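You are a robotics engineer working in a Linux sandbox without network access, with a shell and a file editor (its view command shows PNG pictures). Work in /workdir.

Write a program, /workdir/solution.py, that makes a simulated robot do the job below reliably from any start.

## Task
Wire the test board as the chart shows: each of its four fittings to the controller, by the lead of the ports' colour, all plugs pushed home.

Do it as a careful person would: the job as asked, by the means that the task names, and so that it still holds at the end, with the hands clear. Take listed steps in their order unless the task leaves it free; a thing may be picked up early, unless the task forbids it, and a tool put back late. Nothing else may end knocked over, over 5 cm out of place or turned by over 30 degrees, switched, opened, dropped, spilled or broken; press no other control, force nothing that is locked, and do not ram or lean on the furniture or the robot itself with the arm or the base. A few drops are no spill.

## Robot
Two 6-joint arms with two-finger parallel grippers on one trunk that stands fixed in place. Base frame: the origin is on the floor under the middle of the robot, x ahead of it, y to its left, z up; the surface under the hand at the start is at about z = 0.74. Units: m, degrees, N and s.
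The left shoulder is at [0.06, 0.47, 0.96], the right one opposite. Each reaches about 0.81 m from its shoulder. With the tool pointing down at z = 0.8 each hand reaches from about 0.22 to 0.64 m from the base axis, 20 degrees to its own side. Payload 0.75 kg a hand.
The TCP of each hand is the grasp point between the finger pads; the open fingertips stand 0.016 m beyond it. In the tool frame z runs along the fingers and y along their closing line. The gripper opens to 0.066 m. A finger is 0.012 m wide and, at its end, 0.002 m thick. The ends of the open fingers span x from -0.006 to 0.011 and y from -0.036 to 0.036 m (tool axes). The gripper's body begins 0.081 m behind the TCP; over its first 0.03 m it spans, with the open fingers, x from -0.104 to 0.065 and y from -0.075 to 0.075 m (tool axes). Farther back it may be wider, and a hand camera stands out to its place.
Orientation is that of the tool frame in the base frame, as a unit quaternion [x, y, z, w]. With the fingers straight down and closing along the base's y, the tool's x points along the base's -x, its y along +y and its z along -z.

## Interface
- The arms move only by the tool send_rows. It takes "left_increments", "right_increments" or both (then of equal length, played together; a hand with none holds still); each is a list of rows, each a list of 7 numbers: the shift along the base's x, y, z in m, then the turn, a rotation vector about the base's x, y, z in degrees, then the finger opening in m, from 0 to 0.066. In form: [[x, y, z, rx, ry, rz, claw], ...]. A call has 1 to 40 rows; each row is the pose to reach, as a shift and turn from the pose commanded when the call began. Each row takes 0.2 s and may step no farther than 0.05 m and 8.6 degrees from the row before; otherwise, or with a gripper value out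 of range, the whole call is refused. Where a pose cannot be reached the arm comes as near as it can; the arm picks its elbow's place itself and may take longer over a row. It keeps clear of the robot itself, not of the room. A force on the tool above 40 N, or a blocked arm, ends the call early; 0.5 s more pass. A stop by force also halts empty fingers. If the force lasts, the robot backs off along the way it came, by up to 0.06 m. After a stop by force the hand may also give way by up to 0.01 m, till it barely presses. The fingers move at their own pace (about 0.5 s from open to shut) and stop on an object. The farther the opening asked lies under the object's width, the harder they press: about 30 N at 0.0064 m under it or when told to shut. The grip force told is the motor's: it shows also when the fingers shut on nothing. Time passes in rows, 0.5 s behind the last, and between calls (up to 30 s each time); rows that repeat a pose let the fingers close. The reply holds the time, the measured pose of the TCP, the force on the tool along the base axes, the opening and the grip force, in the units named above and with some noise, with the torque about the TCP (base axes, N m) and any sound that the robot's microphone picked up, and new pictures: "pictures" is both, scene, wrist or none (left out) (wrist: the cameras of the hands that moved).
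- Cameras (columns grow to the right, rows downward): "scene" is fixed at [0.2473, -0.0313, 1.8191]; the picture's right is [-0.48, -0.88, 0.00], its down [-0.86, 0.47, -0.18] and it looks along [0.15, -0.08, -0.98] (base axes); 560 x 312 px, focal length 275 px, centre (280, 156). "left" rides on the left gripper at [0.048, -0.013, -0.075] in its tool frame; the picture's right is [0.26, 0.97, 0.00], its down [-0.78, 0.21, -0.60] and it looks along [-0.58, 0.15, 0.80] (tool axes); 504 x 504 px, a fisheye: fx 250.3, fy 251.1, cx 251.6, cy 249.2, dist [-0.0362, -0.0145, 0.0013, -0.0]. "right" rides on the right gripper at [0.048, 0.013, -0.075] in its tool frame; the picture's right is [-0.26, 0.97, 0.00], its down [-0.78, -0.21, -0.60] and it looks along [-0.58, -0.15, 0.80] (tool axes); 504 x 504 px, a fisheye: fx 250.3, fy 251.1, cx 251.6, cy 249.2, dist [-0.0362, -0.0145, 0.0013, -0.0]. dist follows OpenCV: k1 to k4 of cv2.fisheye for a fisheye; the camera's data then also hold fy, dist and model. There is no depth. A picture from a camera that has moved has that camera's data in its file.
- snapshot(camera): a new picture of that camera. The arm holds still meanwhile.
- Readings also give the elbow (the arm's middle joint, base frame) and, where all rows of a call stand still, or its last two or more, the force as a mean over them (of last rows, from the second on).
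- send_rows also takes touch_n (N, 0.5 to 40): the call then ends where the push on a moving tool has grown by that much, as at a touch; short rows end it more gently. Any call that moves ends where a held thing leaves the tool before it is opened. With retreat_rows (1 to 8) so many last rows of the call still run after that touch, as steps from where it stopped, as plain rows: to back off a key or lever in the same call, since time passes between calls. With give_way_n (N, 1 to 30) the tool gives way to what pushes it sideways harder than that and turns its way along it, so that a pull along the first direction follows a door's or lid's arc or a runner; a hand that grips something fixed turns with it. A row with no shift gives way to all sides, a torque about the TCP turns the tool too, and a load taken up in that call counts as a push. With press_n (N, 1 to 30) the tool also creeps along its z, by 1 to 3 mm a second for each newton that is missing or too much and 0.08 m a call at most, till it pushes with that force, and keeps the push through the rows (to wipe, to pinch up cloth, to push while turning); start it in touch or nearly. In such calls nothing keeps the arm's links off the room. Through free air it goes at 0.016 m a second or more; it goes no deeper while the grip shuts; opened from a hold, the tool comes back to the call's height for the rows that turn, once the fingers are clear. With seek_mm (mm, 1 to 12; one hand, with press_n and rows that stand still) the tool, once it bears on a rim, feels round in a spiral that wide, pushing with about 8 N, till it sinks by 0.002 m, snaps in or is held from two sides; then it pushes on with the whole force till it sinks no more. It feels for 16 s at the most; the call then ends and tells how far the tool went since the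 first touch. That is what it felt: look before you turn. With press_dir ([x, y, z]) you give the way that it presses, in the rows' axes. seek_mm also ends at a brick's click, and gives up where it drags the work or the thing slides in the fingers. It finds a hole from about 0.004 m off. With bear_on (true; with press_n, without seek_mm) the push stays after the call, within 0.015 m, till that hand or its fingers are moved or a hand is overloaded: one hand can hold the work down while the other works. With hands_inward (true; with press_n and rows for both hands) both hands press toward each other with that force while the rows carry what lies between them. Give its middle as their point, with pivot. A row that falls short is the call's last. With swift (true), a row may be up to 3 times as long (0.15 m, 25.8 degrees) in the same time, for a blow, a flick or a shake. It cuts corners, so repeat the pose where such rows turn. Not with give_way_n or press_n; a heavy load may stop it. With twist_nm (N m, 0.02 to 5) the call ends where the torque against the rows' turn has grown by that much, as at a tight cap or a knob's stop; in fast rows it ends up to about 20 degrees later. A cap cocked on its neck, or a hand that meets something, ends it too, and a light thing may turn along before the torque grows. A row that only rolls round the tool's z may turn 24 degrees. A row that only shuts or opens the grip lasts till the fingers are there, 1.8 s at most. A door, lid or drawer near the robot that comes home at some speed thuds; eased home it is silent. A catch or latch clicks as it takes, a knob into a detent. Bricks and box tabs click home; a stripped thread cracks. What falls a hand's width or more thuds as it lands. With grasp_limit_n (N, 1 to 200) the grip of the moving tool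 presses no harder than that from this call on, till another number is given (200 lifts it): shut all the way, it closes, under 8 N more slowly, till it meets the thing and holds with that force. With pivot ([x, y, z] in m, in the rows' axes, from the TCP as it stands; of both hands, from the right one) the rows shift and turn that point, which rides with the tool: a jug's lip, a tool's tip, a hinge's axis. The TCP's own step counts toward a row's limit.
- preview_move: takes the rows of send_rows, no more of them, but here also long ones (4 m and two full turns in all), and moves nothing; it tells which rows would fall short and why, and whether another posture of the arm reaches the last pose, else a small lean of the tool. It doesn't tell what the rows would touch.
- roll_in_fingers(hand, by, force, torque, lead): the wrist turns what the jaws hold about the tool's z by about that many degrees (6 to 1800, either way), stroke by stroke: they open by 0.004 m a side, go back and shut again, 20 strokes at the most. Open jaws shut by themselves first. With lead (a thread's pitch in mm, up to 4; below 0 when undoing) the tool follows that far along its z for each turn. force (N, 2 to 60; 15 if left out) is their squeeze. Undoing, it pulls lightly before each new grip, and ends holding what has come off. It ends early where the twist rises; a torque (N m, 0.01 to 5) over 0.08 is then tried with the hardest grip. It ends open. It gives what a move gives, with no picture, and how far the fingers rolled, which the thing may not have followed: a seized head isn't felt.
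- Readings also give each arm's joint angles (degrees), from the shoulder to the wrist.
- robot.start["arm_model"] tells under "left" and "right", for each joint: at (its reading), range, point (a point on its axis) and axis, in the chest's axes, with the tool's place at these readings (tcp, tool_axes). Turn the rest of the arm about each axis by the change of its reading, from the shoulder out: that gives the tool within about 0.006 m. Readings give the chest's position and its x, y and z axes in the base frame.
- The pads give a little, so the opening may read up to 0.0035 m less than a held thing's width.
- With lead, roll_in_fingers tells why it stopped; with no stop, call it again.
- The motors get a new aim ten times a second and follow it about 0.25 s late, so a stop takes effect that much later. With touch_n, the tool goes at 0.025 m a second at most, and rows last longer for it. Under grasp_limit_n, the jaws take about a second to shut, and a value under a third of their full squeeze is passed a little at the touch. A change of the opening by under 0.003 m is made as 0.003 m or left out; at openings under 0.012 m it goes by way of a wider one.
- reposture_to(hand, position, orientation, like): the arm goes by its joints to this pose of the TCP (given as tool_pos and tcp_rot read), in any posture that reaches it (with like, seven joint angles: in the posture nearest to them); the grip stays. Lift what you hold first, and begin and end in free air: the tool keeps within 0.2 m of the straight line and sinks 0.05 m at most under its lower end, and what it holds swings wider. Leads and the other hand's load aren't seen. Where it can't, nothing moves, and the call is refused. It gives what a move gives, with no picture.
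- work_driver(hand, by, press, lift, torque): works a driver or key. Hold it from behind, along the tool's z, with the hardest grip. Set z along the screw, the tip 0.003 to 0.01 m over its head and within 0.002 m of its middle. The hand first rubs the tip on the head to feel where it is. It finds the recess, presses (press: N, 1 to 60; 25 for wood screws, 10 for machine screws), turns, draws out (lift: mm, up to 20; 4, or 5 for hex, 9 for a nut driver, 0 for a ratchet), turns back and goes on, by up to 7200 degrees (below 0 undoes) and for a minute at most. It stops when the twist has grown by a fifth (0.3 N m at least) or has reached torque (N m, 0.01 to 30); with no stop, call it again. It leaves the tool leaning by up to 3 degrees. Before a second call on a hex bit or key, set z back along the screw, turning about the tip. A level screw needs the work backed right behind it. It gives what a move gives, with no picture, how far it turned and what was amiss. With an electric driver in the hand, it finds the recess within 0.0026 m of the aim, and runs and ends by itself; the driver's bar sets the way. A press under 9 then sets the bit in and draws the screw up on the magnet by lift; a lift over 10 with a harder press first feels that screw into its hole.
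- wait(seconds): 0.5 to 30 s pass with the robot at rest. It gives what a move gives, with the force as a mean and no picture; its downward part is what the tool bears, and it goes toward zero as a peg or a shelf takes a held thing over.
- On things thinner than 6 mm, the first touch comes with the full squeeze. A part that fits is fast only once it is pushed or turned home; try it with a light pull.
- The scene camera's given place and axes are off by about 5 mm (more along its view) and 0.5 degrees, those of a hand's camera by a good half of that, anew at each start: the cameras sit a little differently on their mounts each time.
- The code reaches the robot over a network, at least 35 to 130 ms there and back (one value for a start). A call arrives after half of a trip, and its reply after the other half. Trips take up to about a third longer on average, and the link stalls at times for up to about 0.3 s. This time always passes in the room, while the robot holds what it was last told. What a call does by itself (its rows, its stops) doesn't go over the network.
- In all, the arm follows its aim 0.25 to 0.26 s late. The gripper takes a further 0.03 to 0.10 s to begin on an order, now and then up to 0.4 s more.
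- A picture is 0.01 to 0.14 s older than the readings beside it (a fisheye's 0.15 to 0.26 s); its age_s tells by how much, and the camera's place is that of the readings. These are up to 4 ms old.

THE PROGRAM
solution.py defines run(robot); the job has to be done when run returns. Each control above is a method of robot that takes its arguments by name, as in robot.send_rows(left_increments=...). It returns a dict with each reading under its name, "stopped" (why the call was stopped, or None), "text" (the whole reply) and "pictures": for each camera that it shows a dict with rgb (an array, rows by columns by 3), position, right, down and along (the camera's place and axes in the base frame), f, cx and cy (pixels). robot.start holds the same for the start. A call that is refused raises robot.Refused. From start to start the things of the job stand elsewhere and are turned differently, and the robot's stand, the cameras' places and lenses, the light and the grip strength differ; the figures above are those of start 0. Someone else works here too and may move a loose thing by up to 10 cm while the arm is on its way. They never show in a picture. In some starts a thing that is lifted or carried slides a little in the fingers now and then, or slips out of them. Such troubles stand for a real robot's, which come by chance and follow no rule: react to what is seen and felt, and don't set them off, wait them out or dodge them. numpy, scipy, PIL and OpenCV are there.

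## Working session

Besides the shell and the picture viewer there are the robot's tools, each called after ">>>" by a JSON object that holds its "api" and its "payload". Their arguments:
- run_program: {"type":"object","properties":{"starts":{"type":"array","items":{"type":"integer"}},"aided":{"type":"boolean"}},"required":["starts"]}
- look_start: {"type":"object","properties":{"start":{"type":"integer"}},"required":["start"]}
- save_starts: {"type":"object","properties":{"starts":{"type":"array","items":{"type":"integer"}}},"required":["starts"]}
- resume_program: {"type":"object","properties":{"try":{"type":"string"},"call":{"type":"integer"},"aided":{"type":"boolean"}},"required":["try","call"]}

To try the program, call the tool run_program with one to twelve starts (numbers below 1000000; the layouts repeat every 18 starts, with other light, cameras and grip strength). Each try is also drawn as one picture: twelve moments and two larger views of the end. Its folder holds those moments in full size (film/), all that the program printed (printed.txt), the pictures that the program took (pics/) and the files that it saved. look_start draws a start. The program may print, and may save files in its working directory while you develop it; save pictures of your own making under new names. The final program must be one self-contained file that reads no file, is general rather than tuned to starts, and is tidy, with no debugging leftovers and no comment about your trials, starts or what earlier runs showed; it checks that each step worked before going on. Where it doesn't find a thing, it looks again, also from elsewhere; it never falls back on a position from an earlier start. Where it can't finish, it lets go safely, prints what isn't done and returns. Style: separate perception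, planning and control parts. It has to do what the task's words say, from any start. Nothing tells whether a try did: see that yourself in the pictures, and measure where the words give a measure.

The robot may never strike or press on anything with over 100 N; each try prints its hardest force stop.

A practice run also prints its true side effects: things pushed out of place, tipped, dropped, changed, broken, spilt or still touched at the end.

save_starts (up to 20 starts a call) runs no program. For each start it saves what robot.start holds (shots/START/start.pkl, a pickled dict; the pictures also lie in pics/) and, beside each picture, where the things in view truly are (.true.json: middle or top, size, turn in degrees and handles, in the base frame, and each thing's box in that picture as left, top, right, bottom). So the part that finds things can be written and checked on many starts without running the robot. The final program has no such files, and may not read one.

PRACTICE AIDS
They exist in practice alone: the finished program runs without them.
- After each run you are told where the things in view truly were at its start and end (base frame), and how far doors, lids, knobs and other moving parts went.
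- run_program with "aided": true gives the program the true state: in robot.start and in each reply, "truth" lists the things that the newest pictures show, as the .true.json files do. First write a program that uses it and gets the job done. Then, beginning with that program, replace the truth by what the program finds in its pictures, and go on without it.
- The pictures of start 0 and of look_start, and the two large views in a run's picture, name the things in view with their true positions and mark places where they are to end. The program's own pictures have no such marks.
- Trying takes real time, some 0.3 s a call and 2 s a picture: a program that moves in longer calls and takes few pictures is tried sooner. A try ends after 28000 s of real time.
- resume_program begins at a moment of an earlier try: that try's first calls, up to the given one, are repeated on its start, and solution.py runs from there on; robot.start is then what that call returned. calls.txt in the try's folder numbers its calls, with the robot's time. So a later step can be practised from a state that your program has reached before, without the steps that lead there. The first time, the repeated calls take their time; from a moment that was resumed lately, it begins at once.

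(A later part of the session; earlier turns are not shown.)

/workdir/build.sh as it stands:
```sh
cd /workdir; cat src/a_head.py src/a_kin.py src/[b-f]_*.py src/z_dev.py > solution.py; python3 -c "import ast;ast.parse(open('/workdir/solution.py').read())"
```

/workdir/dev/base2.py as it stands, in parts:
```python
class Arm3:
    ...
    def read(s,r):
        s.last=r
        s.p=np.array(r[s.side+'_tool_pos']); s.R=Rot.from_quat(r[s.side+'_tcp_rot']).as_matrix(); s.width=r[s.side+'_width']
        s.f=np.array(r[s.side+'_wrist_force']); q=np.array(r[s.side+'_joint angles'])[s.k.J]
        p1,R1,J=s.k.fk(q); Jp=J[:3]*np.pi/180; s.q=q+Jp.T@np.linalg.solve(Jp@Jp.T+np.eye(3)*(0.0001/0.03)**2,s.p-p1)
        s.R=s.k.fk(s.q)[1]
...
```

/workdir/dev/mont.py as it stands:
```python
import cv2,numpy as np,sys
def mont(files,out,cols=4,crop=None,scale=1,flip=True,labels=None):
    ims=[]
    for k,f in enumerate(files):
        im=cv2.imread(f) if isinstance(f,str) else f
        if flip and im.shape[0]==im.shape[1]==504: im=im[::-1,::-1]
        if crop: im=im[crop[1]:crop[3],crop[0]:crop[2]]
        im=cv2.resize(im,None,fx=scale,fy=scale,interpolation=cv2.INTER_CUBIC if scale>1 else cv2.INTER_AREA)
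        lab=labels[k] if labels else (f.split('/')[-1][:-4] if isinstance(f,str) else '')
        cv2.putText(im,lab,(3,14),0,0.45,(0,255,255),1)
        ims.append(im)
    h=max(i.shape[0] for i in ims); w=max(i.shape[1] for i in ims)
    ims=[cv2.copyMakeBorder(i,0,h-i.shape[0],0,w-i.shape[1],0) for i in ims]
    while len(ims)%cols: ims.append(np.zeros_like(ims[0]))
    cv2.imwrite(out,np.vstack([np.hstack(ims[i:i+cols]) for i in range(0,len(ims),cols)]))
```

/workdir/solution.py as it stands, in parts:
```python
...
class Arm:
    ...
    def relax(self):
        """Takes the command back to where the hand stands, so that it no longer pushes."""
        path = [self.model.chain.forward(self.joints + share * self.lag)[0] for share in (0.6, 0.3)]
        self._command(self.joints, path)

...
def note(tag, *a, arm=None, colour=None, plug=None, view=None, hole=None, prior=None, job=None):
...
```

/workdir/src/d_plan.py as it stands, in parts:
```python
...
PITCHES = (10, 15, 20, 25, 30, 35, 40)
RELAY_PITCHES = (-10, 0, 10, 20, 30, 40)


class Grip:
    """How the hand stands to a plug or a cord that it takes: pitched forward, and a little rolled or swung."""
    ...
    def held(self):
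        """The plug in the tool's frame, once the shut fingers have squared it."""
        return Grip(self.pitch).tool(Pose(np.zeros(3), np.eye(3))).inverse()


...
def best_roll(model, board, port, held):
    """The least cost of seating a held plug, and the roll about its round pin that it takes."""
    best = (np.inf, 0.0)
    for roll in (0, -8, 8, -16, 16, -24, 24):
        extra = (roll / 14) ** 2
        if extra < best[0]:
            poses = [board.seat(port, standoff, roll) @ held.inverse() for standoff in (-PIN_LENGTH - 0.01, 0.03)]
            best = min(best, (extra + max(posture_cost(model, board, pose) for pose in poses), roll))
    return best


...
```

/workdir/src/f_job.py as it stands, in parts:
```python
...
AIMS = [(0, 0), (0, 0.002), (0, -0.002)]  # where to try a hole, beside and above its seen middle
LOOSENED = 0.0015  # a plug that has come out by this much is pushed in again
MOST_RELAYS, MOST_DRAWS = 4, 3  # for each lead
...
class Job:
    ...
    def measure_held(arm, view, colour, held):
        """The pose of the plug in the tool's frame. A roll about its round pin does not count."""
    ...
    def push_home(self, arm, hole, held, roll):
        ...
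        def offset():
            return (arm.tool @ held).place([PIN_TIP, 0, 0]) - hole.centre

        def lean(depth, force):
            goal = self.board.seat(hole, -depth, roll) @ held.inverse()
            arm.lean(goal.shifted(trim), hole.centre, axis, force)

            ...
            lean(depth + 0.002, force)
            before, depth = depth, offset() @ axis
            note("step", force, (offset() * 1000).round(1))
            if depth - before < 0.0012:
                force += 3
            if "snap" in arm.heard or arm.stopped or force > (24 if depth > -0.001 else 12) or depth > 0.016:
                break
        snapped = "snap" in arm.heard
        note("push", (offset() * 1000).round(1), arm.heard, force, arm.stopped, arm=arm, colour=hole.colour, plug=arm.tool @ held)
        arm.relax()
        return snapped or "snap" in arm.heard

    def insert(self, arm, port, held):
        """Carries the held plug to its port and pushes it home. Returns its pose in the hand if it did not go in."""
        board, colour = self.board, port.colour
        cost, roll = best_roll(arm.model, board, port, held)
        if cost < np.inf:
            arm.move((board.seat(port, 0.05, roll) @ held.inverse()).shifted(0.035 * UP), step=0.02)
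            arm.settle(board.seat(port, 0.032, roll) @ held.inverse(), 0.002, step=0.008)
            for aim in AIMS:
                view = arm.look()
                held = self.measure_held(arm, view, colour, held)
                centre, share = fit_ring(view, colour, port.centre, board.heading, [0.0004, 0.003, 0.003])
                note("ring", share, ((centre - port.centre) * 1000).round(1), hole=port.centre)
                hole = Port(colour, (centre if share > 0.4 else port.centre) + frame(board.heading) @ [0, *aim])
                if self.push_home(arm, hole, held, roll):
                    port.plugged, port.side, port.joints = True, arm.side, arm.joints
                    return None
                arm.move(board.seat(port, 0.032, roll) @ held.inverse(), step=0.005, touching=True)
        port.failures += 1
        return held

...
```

View /workdir/runs/038_start424/film.png

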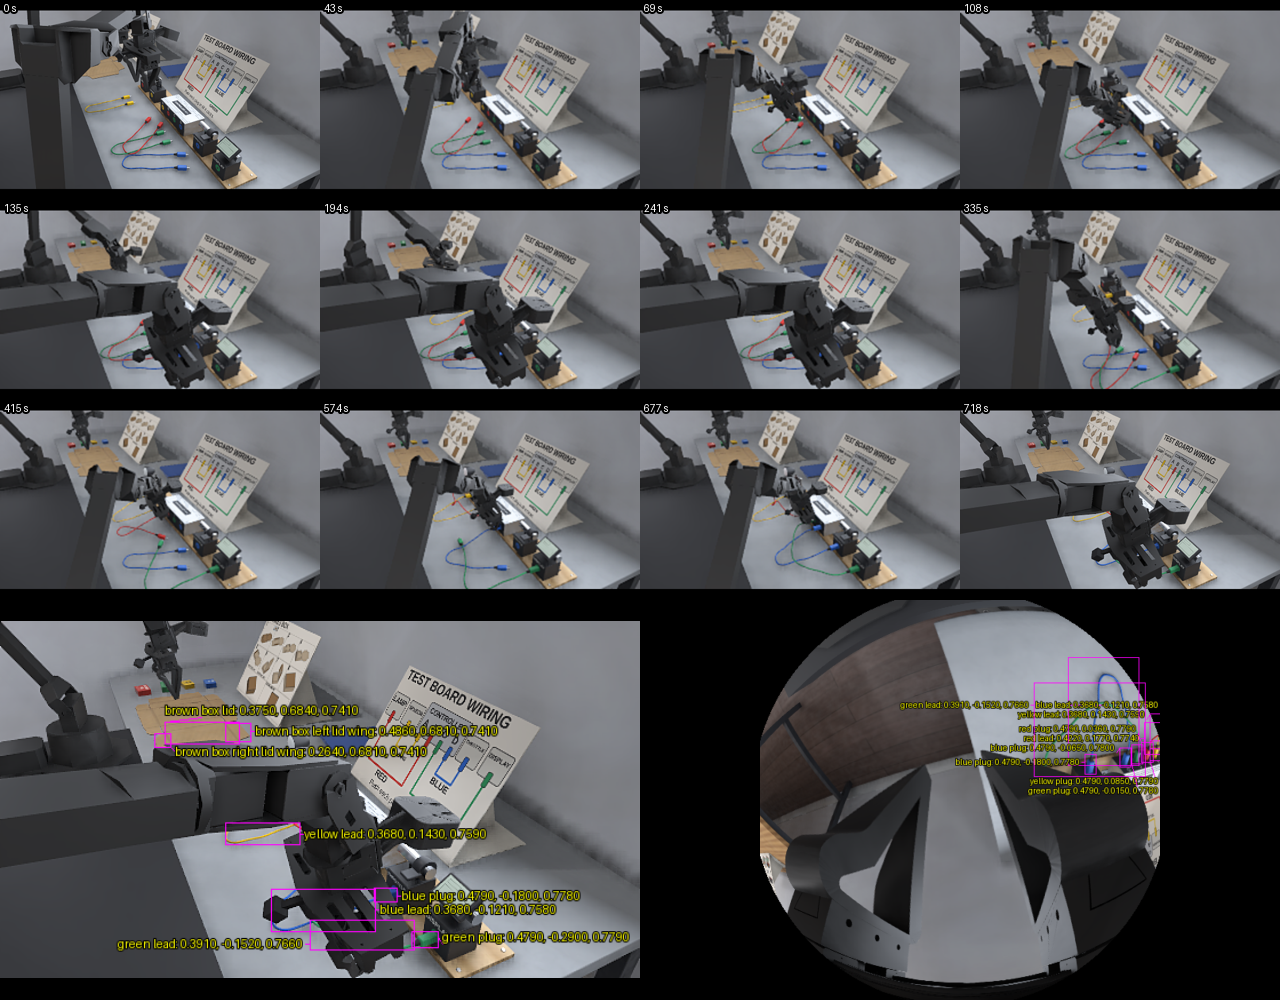

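```bash
cd /workdir && python3 dev/s.py 038 406 404; grep -n "" runs/038_start406/notes.txt | sed -n '/^[0-9]*:34[0-9] /,/^[0-9]*:39[0-9] PLAN/p' | cut -c1-170 | head -60; grep "check" runs/038_start406/notes.txt; cat dev/e1.py; cat dev/m.py
```

```text
038_start404 543 KNOT@24(rg 4 -1 -1 4) 
  24 g396,-47,-4>-12 r20 c12~ LAY@36([0.353, -0.013, 0.747] 0.327) h? h KNOT@48(rg 3 -1 0 4) 
  48 r399,12,42>37 r30 c9~ LAY@59([0.428, 0.024, 0.747] 0.373) h KNOT@69(rg 3 -1 0 4) 
  69 r430,22,27>38 r30 c10~ LAY@82([0.408, 0.025, 0.747] 0.385) h KNOT@92(rg 4 0 0 0) 
  92 r366,67,32>313 l20 c5~ LAY@106([0.407, 0.15, 0.747] 0.377) h? h? h KNOT@120(rg 4 0 0 0) 
  120 g380,-6,-43>-14 l25 c2 +12 g:0.1 NOTRACE@157(('red', 'green')) 
  157 r442,59,-5>36 l25 c0 +15 r:0.4 KNOT@194(rg 4 0 0 0) 
  194 y450,283,39>87 l25 c0 +15 y:1.0 KNOT@231(rg 4 0 0 0) 
  231 y414,329,52>203 l25 c0 +12 y:-0.9 KNOT@268(rg 4 0 0 0) 
  268 g351,-98,-63>-288 r10 c4~ LAY@282([0.385, -0.276, 0.747] 0.178) h KNOT@292(rg 0 0 0 0) 
  292 b411,-146,3>-63 r25 c0 +12 b:0.5 KNOT@328(rg 0 0 0 0) 
  328 b415,-207,-14>-178 r25 c0 X[-5.7 -0.5 -1.4]@353 15 X[-4.7 -0.8 -0.4]@366 15 X[-6.4  0.7 -0.2]@379 15 LAY@381([0.384, -0.128, 0.747] 0.12) h KNOT@391(rg 2 0 0 0) 
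  391 r414,154,41>312 l25 c1 +12 r:-0.7 KNOT@427(rg 0 0 0 0) 
  427 g302,-162,-70>-288 r10 c2~ LAY@439([0.385, -0.239, 0.747] 0.135) h KNOT@450(rg 0 0 0 0) 
  450 b395,-154,-31>-178 r25 c0 +12 b:0.9 KNOT@489(rg 0 0 0 0) 
  489 g387,-247,-48>-288 r25 c0 +12 g:-1.7 b:0.2 b:0.6 g:-1.5 r:-0.9 y:-1.1 y:0.7 r:-0.3 g:-0.6 END@543(8 ) ## 
038_start406 438 KNOT@24(rg 4 -2 -2 16) KNOT@26(rb 0 0 0 0) KNOT@28(gb 0 0 0 0) 
  28 g430,-34,-2>-20 r30 c6~ LAY@40([0.387, -0.02, 0.747] -0.394) h? h KNOT@52(rg 3 -2 -1 4) 
  52 r454,12,38>33 r30 c7~ LAY@63([0.39, -0.142, 0.747] -0.023) h KNOT@73(rg 2 -1 -1 0) 
  73 y403,226,-4>85 l15 c1 +15 y:-0.2 KNOT@110(rg 2 -1 -1 0) 
  110 y409,280,42>200 l25 c0 +15 y:-0.9 KNOT@150(rg 2 -1 -1 0) 
  150 g401,-81,4>-291 r25 c0 +15 g:-0.1 h KNOT@189(rg 1 1 0 0) 
  189 g358,-62,60>-16 r20 c3~ DRAW@192(green 4.0 1.2 0.064 10) CORDW@199(0.002) LAY@200([0.391, -0.116, 0.747] 0.076) h KNOT@210(rg 1 1 0 0) 
  210 r432,-160,13>34 r25 c3 +15 r:-0.5 KNOT@249(rg 0 0 0 0) 
  249 b473,-153,-18>-66 r25 c0 +15 b:-0.4 KNOT@285(rg 0 0 0 0) 
  285 b421,-219,-25>-181 r25 c0 +12 b:-2.2 KNOT@322(rg 0 0 0 0) 
  322 r452,84,3>310 l25 c0 DRAW@326(red 10.1 1.2 0.064 10) CORDW@332(0.003) LAY@333([0.415, 0.147, 0.747] 0.055) h KNOT@344(rg 0 0 0 0) 
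  344 r415,154,5>310 l25 c0 +12 r:1.6 NOTRACE@382(('red', 'green')) 
  382 g357,-51,76>-16 r20 c1 +15 g:-0.9 r:-0.5 g:-0.8 b:-0.5 b:-1.9 g:-0.3 r:1.5 y:-1.0 y:0.3 END@438(8 r-1,-1) ## 
212:341 HINT left red 0 
213:344 KNOT rg 0 0 0 0 
214:344 map 
215:344 PLAN red [0.415 0.154 0.747] 5 to [0.5   0.31  0.779] left 25 0 0 0.4 0 False 
216:349 settle 0.0011 0 
217:350 pick 1.0 true [0.41, 0.155, 0.748] yaw 5.0 tilt 88 est-true [ 4.  -0.7  0.3]
218:353 pick 1.0 true [0.41, 0.155, 0.748] yaw 5.0 tilt 88 est-true [ 3.9 -0.7  0.1]
219:354 held [ 0.2  3.2 11.1] [1.4 3.5 0.8] 0.0129 
220:356 inhand 0.803 [0.6 1.1 0.3] [ 0. -0. -0.] true [0.4, 0.153, 0.813] yaw 4.0 tilt 89 est-true [ 3.7 -0.6  0.8]
221:358 settle 0.0023 0 
222:359 settle 0.0021 1 
223:360 settle 0.0014 2 
224:361 inhand 0.8615 [-0.1 -0.1  0. ] [ 0. -0. -0.] true [0.441, 0.31, 0.778] yaw -1.0 tilt 92 est-true [ 3.2 -0.8  1.3]
225:361 ring 0.7083 [-0.  -0.1  0.7] 
226:363 near [-9.6  0.4 -0.5] 
227:364 near [-6.4 -0.7 -0.3] 
228:365 near [-5.2 -1.  -0.1] 
229:366 near [-2.9  0.1 -0.6] 
230:366 before [-2.9  0.1 -0.6] true [0.469, 0.31, 0.777] yaw -1.0 tilt 92 est-true [ 3.4 -0.   1.8]
231:367 step 0 [-1.6  0.1  0.3] 
232:368 step 0 [-1.2  0.2 -0. ] 
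233:369 step 3 [0.2 0.  0. ] 
234:370 step 3 [ 0.6 -0.1 -0.1] 
235:371 step 6 [ 2. -0.  0.] 
236:372 step 6 [ 2.5  0.  -0. ] 
237:373 step 9 [ 3.3 -0.1 -0. ] 
238:374 step 12 [ 6.  -0.2  0.4] 
239:374 push [ 6.  -0.2  0.4] snap 12 None true [0.478, 0.311, 0.778] yaw -1.0 tilt 92 est-true [ 3.3 -1.1  1.8]
240:380 check red 0.0016 0.0 False 
241:382 NOTRACE ('red', 'green') 
242:382 map 
243:382 PLAN green [ 0.357 -0.051  0.747] 76 to [ 0.5   -0.016  0.779] right 20 0 0 0.8 0 False 
244:387 settle 0.001 0 
245:388 pick 1.0 true [0.35, -0.048, 0.749] yaw 73.0 tilt 83 est-true [ 5.3 -0.5 -0.1]
246:391 pick 1.0 true [0.35, -0.049, 0.748] yaw 73.0 tilt 86 est-true [ 4.6 -0.6  0.8]
247:392 held [1.3 2.6 9.9] [-0.8  4.2 -0.3] 0.0129 
248:394 inhand 0.8788 [ 0.5  0.1 -0.5] [-0.  0.  0.] true [0.341, -0.05, 0.813] yaw 74.0 tilt 86 est-true [ 5.7 -0.3  0.1]
249:396 settle 0.0026 0 
250:397 settle 0.0043 1 
251:398 settle 0.001 2 
252:399 inhand 0.8788 [-0.8  0.2  0.6] [-0.   0.   0.1] true [0.438, -0.014, 0.78] yaw 1.0 tilt 90 est-true [ 5.1 -1.  -0.1]
253:399 ring 0.7778 [ 0.  -0.4  0. ] 
254:401 near [-8.8  0.2  0.2] 
255:402 near [-6.6 -0.2  0.2] 
256:403 near [-3.8  0.  -0.3] 
257:404 near [-2.1 -0.5 -0.4] 
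258:404 before [-2.1 -0.5 -0.4] true [0.468, -0.016, 0.777] yaw 0.0 tilt 89 est-true [ 5.4 -0.5  1.2]
259:405 step 0 [-0.7  0.5  0.4] 
260:406 step 0 [ 0.9 -0.1 -0.2] 
261:407 step 0 [0.9 0.3 0.3] 
262:408 step 3 [2.2 0.3 0.2] 
263:409 step 3 [2.5 0.4 0.2] 
264:410 step 6 [3.8 0.5 0.5] 
265:411 step 6 [4.2 0.5 0.5] 
266:412 step 9 [5.  0.8 0.2] 
267:413 step 12 [6.  0.8 0.3] 
268:414 step 15 [10.2  0.7  0.4] 
269:414 push [10.2  0.7  0.4] snap 15 None true [0.479, -0.015, 0.779] yaw 0.0 tilt 91 est-true [ 6.7 -0.4 -0. ]
270:420 check green -0.0009 0.0 False 
271:422 check red -0.0005 -0.0005 False 
107 check yellow -0.0002 0.0 False 
147 check yellow -0.0009 0.0 False 
185 check green -0.0001 0.0 False 
247 check red -0.0005 0.0 False 
283 check blue -0.0004 0.0 False 
320 check blue -0.0022 0.0 False 
380 check red 0.0016 0.0 False 
420 check green -0.0009 0.0 False 
422 check red -0.0005 -0.0005 False 
424 check green -0.0008 -0.0009 False 
426 check blue -0.0005 -0.0004 False 
428 check blue -0.0019 -0.0022 False 
430 check green -0.0003 -0.0001 False 
433 check red 0.0015 0.0003 False 
435 check yellow -0.001 -0.0009 False 
437 check yellow 0.0003 -0.0002 False 
import sys,glob,pickle,numpy as np
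for run in sys.argv[1:]:
  for d in sorted(glob.glob(f'/workdir/runs/{run}*'),key=lambda d:int(d.split('start')[1])):
    LOG,C=pickle.load(open(d+'/log.pkl','rb'))
    T=[]
    for nm,kw,r in C[::-1]:
        for t in r.get('truth') or []:
            if t['name'].endswith('plug') and len(T)<8 and all(abs(t['centre'][1]-u['centre'][1])>0.02 for u in T): T.append(t)
    if not T: print(d,'-'); continue
    T.sort(key=lambda t:-t['centre'][1])
    print(d.split('/')[-1],' '.join('%s(%d,%d)'%(t['name'][0],(t['yaw']+180)%180-90,t['tilt']-90) for t in T))
import sys,pickle,glob; sys.path.insert(0,'/workdir/dev')
from mont import mont
# m.py RUN:a-b ...  -> montage of the pictures taken in those calls
F=[];L=[]
for arg in sys.argv[1:]:
    run,rng=arg.split(':'); r,st=run.split('_'); d=f'/workdir/runs/{r}_start{st}'
    LOG,C=pickle.load(open(d+'/log.pkl','rb')); P=[f for f in sorted(glob.glob(d+'/pics/*.png'),key=lambda f:int(f.split('/')[-1].split('_')[0])) if not f.split('/')[-1].startswith('000_')]
    S=[n+1 for n,c in enumerate(C) if c[0]=='snapshot']
    for part in rng.split(','):
        a,b=(part.split('-')*2)[:2]
        for n,f in zip(S,P):
            if int(a)<=n<=int(b): F.append(f); L.append(f's{st} c{n}')
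cols=4 if len(F)>6 else 3
mont(F,'/workdir/tmp/a.png',cols=cols,scale=0.75 if cols==4 else 0.9,labels=L,crop=(10,60,494,504)); print(L)
```

```bash
cd /workdir && cat > dev/e2.py <<'E'
import sys,glob,pickle,numpy as np,collections
cnt=collections.Counter(); fin=collections.Counter()
for d in sorted(glob.glob('/workdir/runs/0[23]*')):
    if int(d.split('/')[-1][:3])<int(sys.argv[1]): continue
    try: LOG,C=pickle.load(open(d+'/log.pkl','rb'))
    except Exception: continue
    for e in LOG:
        if e['tag']=='push' and 'snap' in e['a'][1] and e.get('truth'):
            T=[t for t in e['truth'] if t['name']==e['colour']+' plug']
            if not T: continue
            t=min(T,key=lambda t:np.linalg.norm(e['plug'][0]-t['centre']))
            x=round(t['centre'][0]*1000)%50
            cnt[x]+=1
            if x!=29: print(d.split('/')[-1],e['n'],e['colour'],t['centre'],t['yaw']+90,t['tilt'],e['a'][0],e['a'][2])
        if e['tag']=='END' and e['a'][1]: print('   END',d.split('/')[-1],e['a'])
print(cnt)
E
python3 dev/e2.py 22 | tail -50; python3 - <<'E'
import pickle
LOG,C=pickle.load(open('/workdir/runs/038_start406/log.pkl','rb'))
e=[e for e in LOG if e['tag']=='push' and e['n']>=374][0]
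print([t for t in e['truth'] if t['name']=='red plug'])
print(C[373][2].keys()); print(C[372][2]); print(C[373][2].get('heard'))
E
```

```text
   END 022_start8 (8, 'r-40,-32 r-4,-32 y7,-32 y44,-32 b6,-32 b4,-32 g-25,-32 g-11,-32')
023_start15 379 green [0.528, -0.24, 0.779] 0.0 91 [ 9.5  0.3 -0.4] 12
   END 023_start16 (8, 'r-4,-30')
024_start16 307 blue [0.478, -0.08, 0.78] -1.0 87 [ 9.7 -0.4  0.5] 12
024_start33 122 blue [0.528, -0.13, 0.778] 0.0 92 [ 7.   0.6 -0.2] 12
   END 024_start33 (8, 'b-1,-1')
024_start6 255 yellow [0.528, 0.15, 0.778] 1.0 92 [ 8.  -0.3  0.1] 12
   END 024_start6 (8, 'y-1,-1')
025_start36 155 green [0.528, -0.065, 0.779] 0.0 91 [ 8.5 -0.4 -0.6] 12
   END 025_start36 (8, 'g-1,0')
025_start37 288 blue [0.528, -0.13, 0.779] 1.0 91 [7.4 0.2 0.3] 12
025_start37 324 red [0.528, 0.36, 0.779] -1.0 91 [ 7.3 -0.3  0.2] 12
   END 025_start37 (8, 'r-1,0 b-1,-1')
025_start39 340 red [0.478, 0.135, 0.78] 0.0 88 [ 7.7 -1.4  0.7] 12
025_start41 332 green [0.478, -0.39, 0.778] 0.0 92 [7.  0.5 0.2] 12
   END 025_start41 (8, 'g-1,-1')
025_start49 270 blue [0.478, -0.18, 0.779] 0.0 91 [8.  0.3 0.7] 9
025_start49 340 green [0.478, -0.29, 0.779] 1.0 91 [7.2 0.4 0.8] 12
   END 025_start49 (8, 'b-1,0 g-1,0')
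026_start53 149 red [0.528, 0.36, 0.78] -1.0 87 [ 9.2 -0.  -1.5] 18
026_start53 349 red [0.528, 0.085, 0.778] -1.0 94 [ 6.4  0.3 -0.5] 15
   END 026_start53 (8, 'r-1,0')
026_start57 327 red [0.478, 0.135, 0.779] 0.0 89 [ 7.5 -0.9  0.5] 12
   END 026_start59 (8, 'r-93,-29')
026_start61 123 yellow [0.478, 0.3, 0.778] 0.0 93 [7.4 0.3 0.2] 9
026_start61 422 green [0.478, -0.19, 0.778] 0.0 92 [ 9.   0.7 -0.7] 12
026_start61 460 red [0.478, 0.41, 0.779] 0.0 90 [10.2  0.2 -1. ] 15
   END 026_start61 (8, 'r-1,0 g-1,-1')
027_start56 151 blue [0.528, -0.115, 0.778] 0.0 92 [ 7.6 -0.9  0.3] 12
027_start56 371 red [0.528, 0.26, 0.779] 0.0 91 [ 7.6 -0.3  0.2] 12
   END 027_start56 (8, 'r-1,0')
027_start59 403 green [0.478, -0.39, 0.779] 0.0 91 [ 8.   0.2 -0. ] 12
027_start62 182 green [0.478, -0.015, 0.778] 0.0 91 [7.5 0.2 0.2] 12
027_start62 591 red [0.478, 0.31, 0.779] 0.0 90 [ 8.1 -0.4  0.6] 12
   END 027_start64 (8, 'g-73,-23')
027_start69 83 blue [0.528, -0.015, 0.78] 0.0 88 [10.6 -0.  -0.6] 12
   END 027_start69 (8, 'r17,-1 r-48,-32 y17,-1 y-107,-32 b-41,-32 b17,0 g-18,-32 g17,0')
027_start70 264 green [0.478, -0.19, 0.779] 0.0 90 [ 8.9 -0.3  0.2] 12
   END 027_start70 (8, 'r-117,-29')
037_start100 483 red [0.478, 0.31, 0.778] 0.0 92 [ 8.5 -0.5 -0.3] 15
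037_start100 762 red [0.478, 0.311, 0.778] 0.0 93 [ 8.2 -0.3 -0. ] 12
   END 037_start100 (8, 'r-1,1 r-10,-25 g-1,1')
037_start219 152 red [0.478, 0.411, 0.779] -1.0 91 [ 6.3 -0.5 -0.3] 12
037_start257 131 yellow [0.478, -0.015, 0.778] 0.0 92 [6.5 0.1 0.2] 12
037_start257 270 blue [0.478, -0.28, 0.778] 1.0 92 [ 7.5 -0.1  0.6] 12
038_start404 480 blue [0.478, -0.18, 0.778] -1.0 93 [ 8.8  0.  -0.3] 12
038_start406 374 red [0.478, 0.311, 0.778] -1.0 92 [ 6.  -0.2  0.4] 12
   END 038_start406 (8, 'r-1,-1')
038_start411 84 blue [0.528, -0.015, 0.779] 0.0 91 [ 8.3  0.4 -0.3] 15
Counter({29: 345, 28: 32})
[{'name': 'red plug', 'centre': [0.478, 0.311, 0.778], 'size': [0.014, 0.014, 0.05], 'yaw': -91.0, 'tilt': 92, 'foot_top_z': [0.769, 0.787]}, {'name': 'red plug', 'centre': [0.479, 0.035, 0.779], 'size': [0.014, 0.014, 0.05], 'yaw': -90.0, 'tilt': 91, 'foot_top_z': [0.769, 0.788]}]
dict_keys(['stopped', 'time_s', 'left_tool_pos', 'left_tcp_rot', 'left_wrist_force', 'left_moment', 'left_width', 'left_grasp_force', 'left_joint angles', 'left_elbow', 'right_tool_pos', 'right_tcp_rot', 'right_wrist_force', 'right_moment', 'right_width', 'right_grasp_force', 'right_joint angles', 'right_elbow', "left joints allow a turn about the tool's z of", 'chest position', 'chest axes', 'heard'])
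{'stopped': None, 'time_s': 571.0, 'left_tool_pos': [0.4714, 0.305, 0.7915], 'left_tcp_rot': [0.047, 0.965, 0.082, 0.246], 'left_wrist_force': [-19.5, 3.0, 4.9], 'left_moment': [-0.07, 0.06, -0.04], 'left_width': 0.0129, 'left_grasp_force': 32.9, 'left_joint angles': [31.4, 26.3, 0.0, 116.2, -55.2, 26.5, 73.8], 'left_elbow': [0.219, 0.3729, 1.202], 'right_tool_pos': [0.2705, -0.4198, 0.9757], 'right_tcp_rot': [0.044, 0.996, 0.021, 0.076], 'right_wrist_force': [1.6, 0.9, -0.3], 'right_moment': [0.02, -0.02, -0.03], 'right_width': 0.0277, 'right_grasp_force': 0.1, 'right_joint angles': [13.5, -31.5, 0.0, 135.8, -0.1, 66.7, 18.6], 'right_elbow': [-0.0429, -0.495, 1.247], "left joints allow a turn about the tool's z of": [250.0, -100.0], 'chest position': [-0.0005, -0.0, 0.9598], 'chest axes': [[1.0, 0.0, 0.0004], [0.0, 1.0, 0.0], [-0.0004, 0.0, 1.0]]}
snap
```

```bash
cd /workdir && python3 dev/m.py 038_406:361,380,433 038_404:340,356,369
```

```text
['s406 c361', 's406 c380', 's406 c433', 's404 c340', 's404 c356', 's404 c369']
```

View /workdir/tmp/a.png

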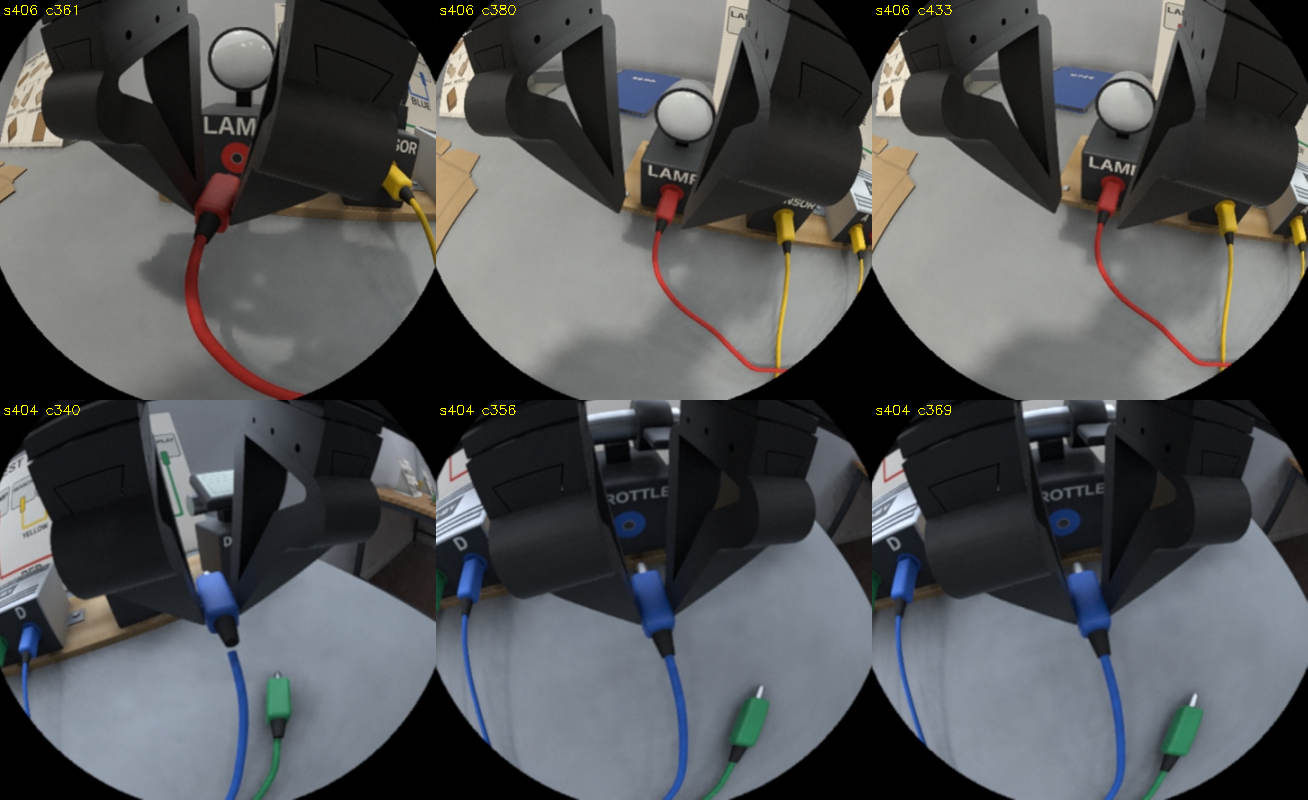

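```bash
cd /workdir && awk '$1>=328 && $1<=382' runs/038_start404/notes.txt | grep -v "step\|near\|settle" | cut -c1-190; cat dev/h5.py
```

```text
328 KNOT rg 0 0 0 0 
328 map 
328 PLAN blue [ 0.415 -0.207  0.747] -14 to [ 0.495 -0.178  0.779] right 25 0 0 0.0 0 False 
334 pick 1.0 true [0.414, -0.209, 0.747] yaw -14.0 tilt 90 est-true [-0.9  2.4  0.8]
337 pick 1.0 true [0.414, -0.209, 0.747] yaw -14.0 tilt 90 est-true [-0.8  2.3  0.3]
338 held [ 0.8 -1.6 11.8] [-2.2  1.6 -0.2] 0.0127 
340 inhand 0.9545 [1.1 0.5 0.1] [ 0.  -7.6 -0.1] true [0.402, -0.208, 0.81] yaw -14.0 tilt 117 est-true [0.4 0.7 1.6]
343 inhand 0.9701 [ 0.5  0.  -1.8] [ -0.  -19.8   0. ] true [0.438, -0.18, 0.776] yaw 1.0 tilt 111 est-true [1.  1.8 0.1]
343 ring 0.75 [-0.2 -0.   0. ] 
348 before [-6.4 -0.6 -1.2] true [0.462, -0.18, 0.778] yaw 1.0 tilt 90 est-true [ 1.5  1.3 -0.2]
353 push [-5.7 -0.5 -1.4]  15 None true [0.462, -0.18, 0.779] yaw 0.0 tilt 90 est-true [ 2.2  1.7 -1.3]
356 inhand 0.9853 [-0.2  0.1  0.2] [-0. -0. -0.] true [0.437, -0.181, 0.78] yaw 1.0 tilt 91 est-true [ 1.2  1.8 -0.9]
356 ring 0.7917 [-0.1 -0.5  0.2] 
361 before [-5.3 -0.7 -0.2] true [0.464, -0.181, 0.782] yaw 0.0 tilt 91 est-true [ 0.7  1.7 -1.1]
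366 push [-4.7 -0.8 -0.4]  15 None true [0.464, -0.18, 0.782] yaw -1.0 tilt 90 est-true [ 1.3  1.1 -1.3]
369 inhand 0.9412 [ 0.2 -0.1 -0.3] [-0. -0. -0.] true [0.437, -0.181, 0.777] yaw 0.0 tilt 91 est-true [ 1.7  1.7 -0.2]
369 ring 0.7639 [-0.1 -0.2  0.3] 
374 before [-7.   0.7 -0. ] true [0.462, -0.179, 0.778] yaw 0.0 tilt 90 est-true [ 1.1  1.5 -0.6]
379 push [-6.4  0.7 -0.2]  15 None true [0.462, -0.179, 0.778] yaw 0.0 tilt 90 est-true [ 1.6  1.7 -0.8]
381 LAY [ 0.384 -0.128  0.747] 0.1196 
from r1 import *
ims=[]
for arg in sys.argv[1:]:
    run,ns=arg.split(':'); d='runs/%s_start%s'%tuple(run.split('_')); LOG,C,P=load_pics(d)
    for e in LOG:
        if e['tag']=='map': b,models,_=restore(d,e)
        if e['tag'] in('inhand','pick') and str(e['n']) in ns.split(','):
            v=View(getpic(P[e['n']][1]),Pose(*e['cam'])); prior=Pose(*e['prior']); plug=Pose(*e['plug']); tool=Pose(*e['tool'])
            print(e['n'],e['tag'],round(e['a'][0],2),'prior in tool',(tool.inverse()@prior).p*1000,'fit',(tool.inverse()@plug).p*1000,'err',models[e['side']].error*np.r_[[1]*6,[1000]*3,[1]*3])
            im=draw(v,plugs=[prior,plug],S=3); c=np.int32(3*(503-v.project(prior.p))); ims.append(im[c[1]-170:c[1]+230,c[0]-200:c[0]+200])
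while len(ims)%4: ims.append(ims[0]*0)
cv2.imwrite('tmp/a.png',np.vstack([np.hstack(ims[i:i+4]) for i in range(0,len(ims),4)]))
```

```bash
cd /workdir && python3 - <<'E'
import re
p='src/d_plan.py'; s=open(p).read()
s=s.replace('''    best = (np.inf, 0.0)
    for roll in (0, -8, 8, -16, 16, -24, 24):''','''    best = (np.inf, 0.0)
    if held.R[2, 0] < np.sin(np.radians(LEAST_PITCH)):
        return best
    for roll in (0, -8, 8, -16, 16, -24, 24):''')
s=s.replace('''RELAY_PITCHES = (-10, 0, 10, 20, 30, 40)
''','''RELAY_PITCHES = (-10, 0, 10, 20, 30, 40)
LEAST_PITCH = 1.5  # a hand that stands more upright has no room at the ports
''')
open(p,'w').write(s)
p='src/f_job.py'; s=open(p).read()
s=s.replace('''                held = self.measure_held(arm, view, colour, held)
                centre, share''','''                held = self.measure_held(arm, view, colour, held)
                if best_roll(arm.model, board, port, held)[0] == np.inf:
                    break
                centre, share''')
s=s.replace('''        note("push", (offset() * 1000).round(1), arm.heard, force, arm.stopped, arm=arm, colour=hole.colour, plug=arm.tool @ held)
        arm.relax()
''','''        note("push", (offset() * 1000).round(1), arm.heard, force, arm.stopped, arm=arm, colour=hole.colour, plug=arm.tool @ held)
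        if snapped and not arm.stopped:
            lean(depth + 0.002, min(force + FOLLOW_THROUGH, 21))
            note("follow", (offset() * 1000).round(1), arm.heard, force, arm.stopped, arm=arm, colour=hole.colour, plug=arm.tool @ held)
        arm.relax()
''')
s=s.replace('''LOOSENED = 0.0015''','''FOLLOW_THROUGH = 3  # newtons more with which a plug that has snapped in is pushed to the bottom
LOOSENED = 0.0015''')
open(p,'w').write(s)
E
sh build.sh; python3 - <<'E'
import sys; sys.path.insert(0,'/workdir')
import solution as S, numpy as np
for p in (0,10,25): print(p, np.degrees(np.arcsin(S.Grip(p).held().R[2,0])))
E
```

```text
0 0.0
10 10.0
25 25.0
```

>>> {"api": "run_program", "payload": {"starts": [399,398,422,442,429,430], "aided": true}}

```text
start 399: the program ran to its end; ended at 636 s after 426 calls; force stops 0; side effects: none; picture: runs/039_start399/film.png
truly, at the start (base frame, m): red lead middle [0.324, 0.167, 0.743]; red plug middle [0.442, 0.167, 0.747], turned -105.0 degrees; red plug middle [0.427, 0.109, 0.747], turned -105.0 degrees; yellow lead middle [0.323, 0.35, 0.743]; yellow plug middle [0.442, 0.358, 0.747], turned -101.0 degrees; yellow plug middle [0.43, 0.299, 0.747], turned -101.0 degrees; blue lead middle [0.302, -0.155, 0.743]; blue plug middle [0.41, -0.205, 0.747], turned -100.0 degrees; blue plug middle [0.421, -0.146, 0.747], turned -100.0 degrees; green lead middle [0.34, -0.064, 0.743]; green plug middle [0.457, -0.048, 0.747], turned -68.0 degrees; green plug middle [0.434, 0.007, 0.747], turned -68.0 degrees
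truly, at the end (base frame, m): red lead middle [0.392, 0.272, 0.762]; red plug middle [0.479, 0.41, 0.779], turned -89.0 degrees; red plug middle [0.479, 0.135, 0.778], turned -90.0 degrees; yellow lead middle [0.369, 0.243, 0.756]; yellow plug middle [0.479, 0.3, 0.779], turned -90.0 degrees; yellow plug middle [0.479, 0.185, 0.779], turned -90.0 degrees; blue lead middle [0.368, -0.021, 0.758]; blue plug middle [0.479, -0.08, 0.779], turned -91.0 degrees; blue plug middle [0.479, 0.035, 0.779], turned -90.0 degrees; green lead middle [0.393, -0.052, 0.762]; green plug middle [0.479, -0.19, 0.779], turned -90.0 degrees; green plug middle [0.479, 0.085, 0.779], turned -90.0 degrees; brown box lid flap middle [0.375, 0.683, 0.741], turned to 0.0 degrees (shut 90.0, open 0.0); brown box right lid wing middle [0.264, 0.781, 0.741], turned to 0.0 degrees (shut 90.0, open 0.0); brown box lid middle [0.375, 0.784, 0.741], turned to 0.0 degrees (shut 90.0, open 0.0)
truly, parts that move: brown box lid flap turns from 90 (shut) to 0 (open) degrees: 0 at the start, 0 to 0 on the way, 0 at the end; brown box right lid wing turns from 90 (shut) to 0 (open) degrees: 0 at the start, 0 to 0 on the way, 0 at the end; brown box lid turns from 90 (shut) to 0 (open) degrees: 0 at the start, 0 to 0 on the way, 0 at the end; brown box left lid wing turns from 90 (shut) to 0 (open) degrees: 0 at the start, 0 to 0 on the way, 0 at the end

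start 398: the program ran to its end; ended at 719 s after 478 calls; force stops 1, the hardest at 40 N; side effects: none; picture: runs/039_start398/film.png
truly, at the start (base frame, m): red lead middle [0.334, 0.115, 0.743]; red plug middle [0.449, 0.086, 0.747], turned -119.0 degrees; red plug middle [0.421, 0.033, 0.747], turned -119.0 degrees; yellow lead middle [0.389, 0.281, 0.743]; yellow plug middle [0.502, 0.243, 0.747], turned -123.0 degrees; yellow plug middle [0.469, 0.193, 0.747], turned -123.0 degrees; blue lead middle [0.395, -0.283, 0.743]; blue plug middle [0.511, -0.307, 0.747], turned -87.0 degrees; blue plug middle [0.508, -0.248, 0.747], turned -87.0 degrees; green lead middle [0.381, -0.07, 0.743]; green plug middle [0.499, -0.086, 0.747], turned -83.0 degrees; green plug middle [0.492, -0.027, 0.747], turned -83.0 degrees
truly, at the end (base frame, m): red lead middle [0.441, 0.122, 0.763]; red plug middle [0.529, 0.26, 0.778], turned -90.0 degrees; red plug middle [0.529, -0.015, 0.778], turned -90.0 degrees; yellow lead middle [0.418, 0.093, 0.759]; yellow plug middle [0.529, 0.15, 0.779], turned -90.0 degrees; yellow plug middle [0.529, 0.035, 0.779], turned -90.0 degrees; blue lead middle [0.43, -0.167, 0.758]; blue plug middle [0.529, -0.115, 0.779], turned -90.0 degrees; blue plug middle [0.529, -0.23, 0.779], turned -90.0 degrees; green lead middle [0.443, -0.198, 0.765]; green plug middle [0.529, -0.34, 0.779], turned -90.0 degrees; green plug middle [0.529, -0.065, 0.778], turned -90.0 degrees; brown box lid flap middle [0.425, 0.533, 0.741], turned to 0.0 degrees (shut 90.0, open 0.0); brown box right lid wing middle [0.314, 0.631, 0.741], turned to 0.0 degrees (shut 90.0, open 0.0); brown box lid middle [0.425, 0.634, 0.741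], turned to 0.0 degrees (shut 90.0, open 0.0); brown box right back ear middle [0.304, 0.741, 0.741], turned to 0.0 degrees (shut 90.0, open 0.0)
truly, parts that move: brown box lid flap turns from 90 (shut) to 0 (open) degrees: 0 at the start, 0 to 0 on the way, 0 at the end; brown box right lid wing turns from 90 (shut) to 0 (open) degrees: 0 at the start, 0 to 0 on the way, 0 at the end; brown box lid turns from 90 (shut) to 0 (open) degrees: 0 at the start, 0 to 0 on the way, 0 at the end; brown box left lid wing turns from 90 (shut) to 0 (open) degrees: 0 at the start, 0 to 0 on the way, 0 at the end; brown box right back ear turns from 90 (shut) to 0 (open) degrees: 0 at the start, 0 to 0 on the way, 0 at the end

start 422: the program ran to its end; ended at 745 s after 480 calls; force stops 0; side effects: none; picture: runs/039_start422/film.png
truly, at the start (base frame, m): red lead middle [0.292, -0.03, 0.744]; red plug middle [0.366, 0.063, 0.747], turned -55.0 degrees; red plug middle [0.402, 0.014, 0.747], turned -54.0 degrees; yellow lead middle [0.342, 0.233, 0.743]; yellow plug middle [0.413, 0.329, 0.747], turned -51.0 degrees; yellow plug middle [0.45, 0.282, 0.747], turned -51.0 degrees; blue lead middle [0.296, -0.182, 0.743]; blue plug middle [0.412, -0.208, 0.747], turned -88.0 degrees; blue plug middle [0.41, -0.148, 0.747], turned -88.0 degrees; green lead middle [0.275, -0.058, 0.746]; green plug middle [0.381, -0.105, 0.747], turned -98.0 degrees; green plug middle [0.395, -0.049, 0.747], turned -95.0 degrees
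truly, at the end (base frame, m): red lead middle [0.426, 0.138, 0.779]; red plug middle [0.479, 0.309, 0.779], turned -88.0 degrees; red plug middle [0.479, 0.035, 0.779], turned -89.0 degrees; yellow lead middle [0.368, 0.142, 0.759]; yellow plug middle [0.479, 0.2, 0.778], turned -90.0 degrees; yellow plug middle [0.479, 0.085, 0.779], turned -90.0 degrees; blue lead middle [0.368, -0.124, 0.757]; blue plug middle [0.479, -0.18, 0.779], turned -90.0 degrees; blue plug middle [0.479, -0.065, 0.778], turned -90.0 degrees; green lead middle [0.414, -0.129, 0.773]; green plug middle [0.479, -0.289, 0.779], turned 86.0 degrees; green plug middle [0.479, -0.014, 0.779], turned 87.0 degrees; brown box lid flap middle [0.375, 0.583, 0.741], turned to 0.0 degrees (shut 90.0, open 0.0); brown box lid middle [0.375, 0.684, 0.741], turned to 0.0 degrees (shut 90.0, open 0.0); brown box left lid wing middle [0.486, 0.681, 0.741], turned to 0.0 degrees (shut 90.0, open 0.0)
truly, parts that move: brown box lid flap turns from 90 (shut) to 0 (open) degrees: 0 at the start, 0 to 0 on the way, 0 at the end; brown box lid turns from 90 (shut) to 0 (open) degrees: 0 at the start, 0 to 0 on the way, 0 at the end; brown box right lid wing turns from 90 (shut) to 0 (open) degrees: 0 at the start, 0 to 0 on the way, 0 at the end; brown box left lid wing turns from 90 (shut) to 0 (open) degrees: 0 at the start, 0 to 0 on the way, 0 at the end; brown box back wall turns from 90 (shut) to 0 (open) degrees: -0 at the start, -0 to -0 on the way, -0 at the end; brown box right back ear turns from 90 (shut) to 0 (open) degrees: 0 at the start, 0 to 0 on the way, 0 at the end

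start 442: the program ran to its end; ended at 778 s after 526 calls; force stops 0; side effects: none; picture: runs/039_start442/film.png
truly, at the start (base frame, m): red lead middle [0.342, -0.026, 0.745]; red plug middle [0.42, 0.069, 0.747], turned -53.0 degrees; red plug middle [0.449, 0.016, 0.747], turned -52.0 degrees; yellow lead middle [0.283, 0.259, 0.743]; yellow plug middle [0.399, 0.284, 0.747], turned -93.0 degrees; yellow plug middle [0.397, 0.224, 0.747], turned -93.0 degrees; blue lead middle [0.325, -0.139, 0.743]; blue plug middle [0.414, -0.217, 0.747], turned -118.0 degrees; blue plug middle [0.442, -0.164, 0.747], turned -118.0 degrees; green lead middle [0.311, -0.049, 0.744]; green plug middle [0.424, -0.086, 0.747], turned -96.0 degrees; green plug middle [0.427, -0.028, 0.747], turned -92.0 degrees
truly, at the end (base frame, m): red lead middle [0.391, 0.172, 0.767]; red plug middle [0.479, 0.31, 0.779], turned -90.0 degrees; red plug middle [0.479, 0.035, 0.779], turned -90.0 degrees; yellow lead middle [0.368, 0.142, 0.759]; yellow plug middle [0.479, 0.2, 0.779], turned -90.0 degrees; yellow plug middle [0.479, 0.085, 0.779], turned -90.0 degrees; blue lead middle [0.368, -0.124, 0.758]; blue plug middle [0.479, -0.18, 0.779], turned -90.0 degrees; blue plug middle [0.479, -0.065, 0.779], turned -90.0 degrees; green lead middle [0.392, -0.153, 0.766]; green plug middle [0.479, -0.29, 0.779], turned -90.0 degrees; green plug middle [0.479, -0.015, 0.779], turned -90.0 degrees; brown box lid flap middle [0.375, 0.583, 0.741], turned to 0.0 degrees (shut 90.0, open 0.0); brown box lid middle [0.375, 0.684, 0.741], turned to 0.0 degrees (shut 90.0, open 0.0); brown box left lid wing middle [0.486, 0.681, 0.741], turned to 0.0 degrees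 (shut 90.0, open 0.0); brown box right back ear middle [0.254, 0.791, 0.741], turned to 0.0 degrees (shut 90.0, open 0.0)
truly, parts that move: brown box lid flap turns from 90 (shut) to 0 (open) degrees: 0 at the start, 0 to 0 on the way, 0 at the end; brown box lid turns from 90 (shut) to 0 (open) degrees: 0 at the start, 0 to 0 on the way, 0 at the end; brown box right lid wing turns from 90 (shut) to 0 (open) degrees: 0 at the start, 0 to 0 on the way, 0 at the end; brown box left lid wing turns from 90 (shut) to 0 (open) degrees: 0 at the start, 0 to 0 on the way, 0 at the end; brown box right back ear turns from 90 (shut) to 0 (open) degrees: 0 at the start, 0 to 0 on the way, 0 at the end

start 429: the program ran to its end; ended at 566 s after 396 calls; force stops 0; side effects: none; picture: runs/039_start429/film.png
truly, at the start (base frame, m): red lead middle [0.372, 0.054, 0.743]; red plug middle [0.456, 0.138, 0.747], turned -65.0 degrees; red plug middle [0.485, 0.084, 0.747], turned -55.0 degrees; yellow lead middle [0.261, 0.185, 0.743]; yellow plug middle [0.356, 0.256, 0.747], turned -68.0 degrees; yellow plug middle [0.379, 0.201, 0.747], turned -68.0 degrees; blue lead middle [0.347, -0.057, 0.744]; blue plug middle [0.424, -0.149, 0.747], turned -123.0 degrees; blue plug middle [0.458, -0.098, 0.747], turned -125.0 degrees; green lead middle [0.294, 0.032, 0.745]; green plug middle [0.409, -0.02, 0.747], turned -99.0 degrees; green plug middle [0.404, 0.06, 0.747], turned -102.0 degrees
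truly, at the end (base frame, m): red lead middle [0.441, 0.222, 0.764]; red plug middle [0.529, 0.36, 0.779], turned -90.0 degrees; red plug middle [0.529, 0.085, 0.779], turned -90.0 degrees; yellow lead middle [0.418, 0.194, 0.759]; yellow plug middle [0.529, 0.25, 0.779], turned -90.0 degrees; yellow plug middle [0.529, 0.135, 0.779], turned -90.0 degrees; blue lead middle [0.418, -0.071, 0.758]; blue plug middle [0.529, -0.13, 0.779], turned -90.0 degrees; blue plug middle [0.529, -0.015, 0.779], turned -90.0 degrees; green lead middle [0.442, -0.101, 0.766]; green plug middle [0.529, -0.24, 0.779], turned -90.0 degrees; green plug middle [0.529, 0.035, 0.779], turned -90.0 degrees; brown box lid flap middle [0.425, 0.633, 0.741], turned to 0.0 degrees (shut 90.0, open 0.0); brown box right lid wing middle [0.314, 0.731, 0.741], turned to 0.0 degrees (shut 90.0, open 0.0); brown box lid middle [0.425, 0.734, 0.741], turned to 0.0 degrees (shut 90.0, open 0.0)
truly, parts that move: brown box lid flap turns from 90 (shut) to 0 (open) degrees: 0 at the start, 0 to 0 on the way, 0 at the end; brown box right lid wing turns from 90 (shut) to 0 (open) degrees: 0 at the start, 0 to 0 on the way, 0 at the end; brown box lid turns from 90 (shut) to 0 (open) degrees: 0 at the start, 0 to 0 on the way, 0 at the end; brown box left lid wing turns from 90 (shut) to 0 (open) degrees: 0 at the start, 0 to 0 on the way, 0 at the end

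start 430: the program ran to its end; ended at 701 s after 476 calls; force stops 0; side effects: none; picture: runs/039_start430/film.png
truly, at the start (base frame, m): red lead middle [0.336, 0.248, 0.744]; red plug middle [0.451, 0.228, 0.747], turned -112.0 degrees; red plug middle [0.429, 0.172, 0.747], turned -116.0 degrees; yellow lead middle [0.315, 0.339, 0.744]; yellow plug middle [0.4, 0.423, 0.747], turned -58.0 degrees; yellow plug middle [0.428, 0.371, 0.747], turned -62.0 degrees; blue lead middle [0.329, -0.098, 0.743]; blue plug middle [0.409, -0.186, 0.747], turned -123.0 degrees; blue plug middle [0.442, -0.136, 0.747], turned -123.0 degrees; green lead middle [0.33, 0.036, 0.743]; green plug middle [0.448, 0.031, 0.747], turned -78.0 degrees; green plug middle [0.436, 0.09, 0.747], turned -78.0 degrees; wiring chart middle [0.722, 0.183, 0.873], turned -87.0 degrees
truly, at the end (base frame, m): red lead middle [0.391, 0.273, 0.764]; red plug middle [0.479, 0.41, 0.778], turned -90.0 degrees; red plug middle [0.479, 0.135, 0.779], turned -90.0 degrees; yellow lead middle [0.368, 0.245, 0.757]; yellow plug middle [0.479, 0.3, 0.779], turned -90.0 degrees; yellow plug middle [0.479, 0.185, 0.778], turned -90.0 degrees; blue lead middle [0.368, -0.022, 0.759]; blue plug middle [0.479, -0.08, 0.778], turned -90.0 degrees; blue plug middle [0.479, 0.035, 0.779], turned -90.0 degrees; green lead middle [0.392, -0.051, 0.763]; green plug middle [0.479, -0.19, 0.778], turned -90.0 degrees; green plug middle [0.479, 0.085, 0.778], turned -90.0 degrees; brown box lid flap middle [0.375, 0.683, 0.741], turned to 0.0 degrees (shut 90.0, open 0.0); brown box right lid wing middle [0.264, 0.781, 0.741], turned to 0.0 degrees (shut 90.0, open 0.0); brown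 box lid middle [0.375, 0.785, 0.741], turned to 0.0 degrees (shut 90.0, open 0.0)
truly, parts that move: brown box lid flap turns from 90 (shut) to 0 (open) degrees: 0 at the start, 0 to 0 on the way, 0 at the end; brown box right lid wing turns from 90 (shut) to 0 (open) degrees: 0 at the start, 0 to 0 on the way, 0 at the end; brown box lid turns from 90 (shut) to 0 (open) degrees: 0 at the start, 0 to 0 on the way, 0 at the end; brown box left lid wing turns from 90 (shut) to 0 (open) degrees: 0 at the start, 0 to 0 on the way, 0 at the end
```

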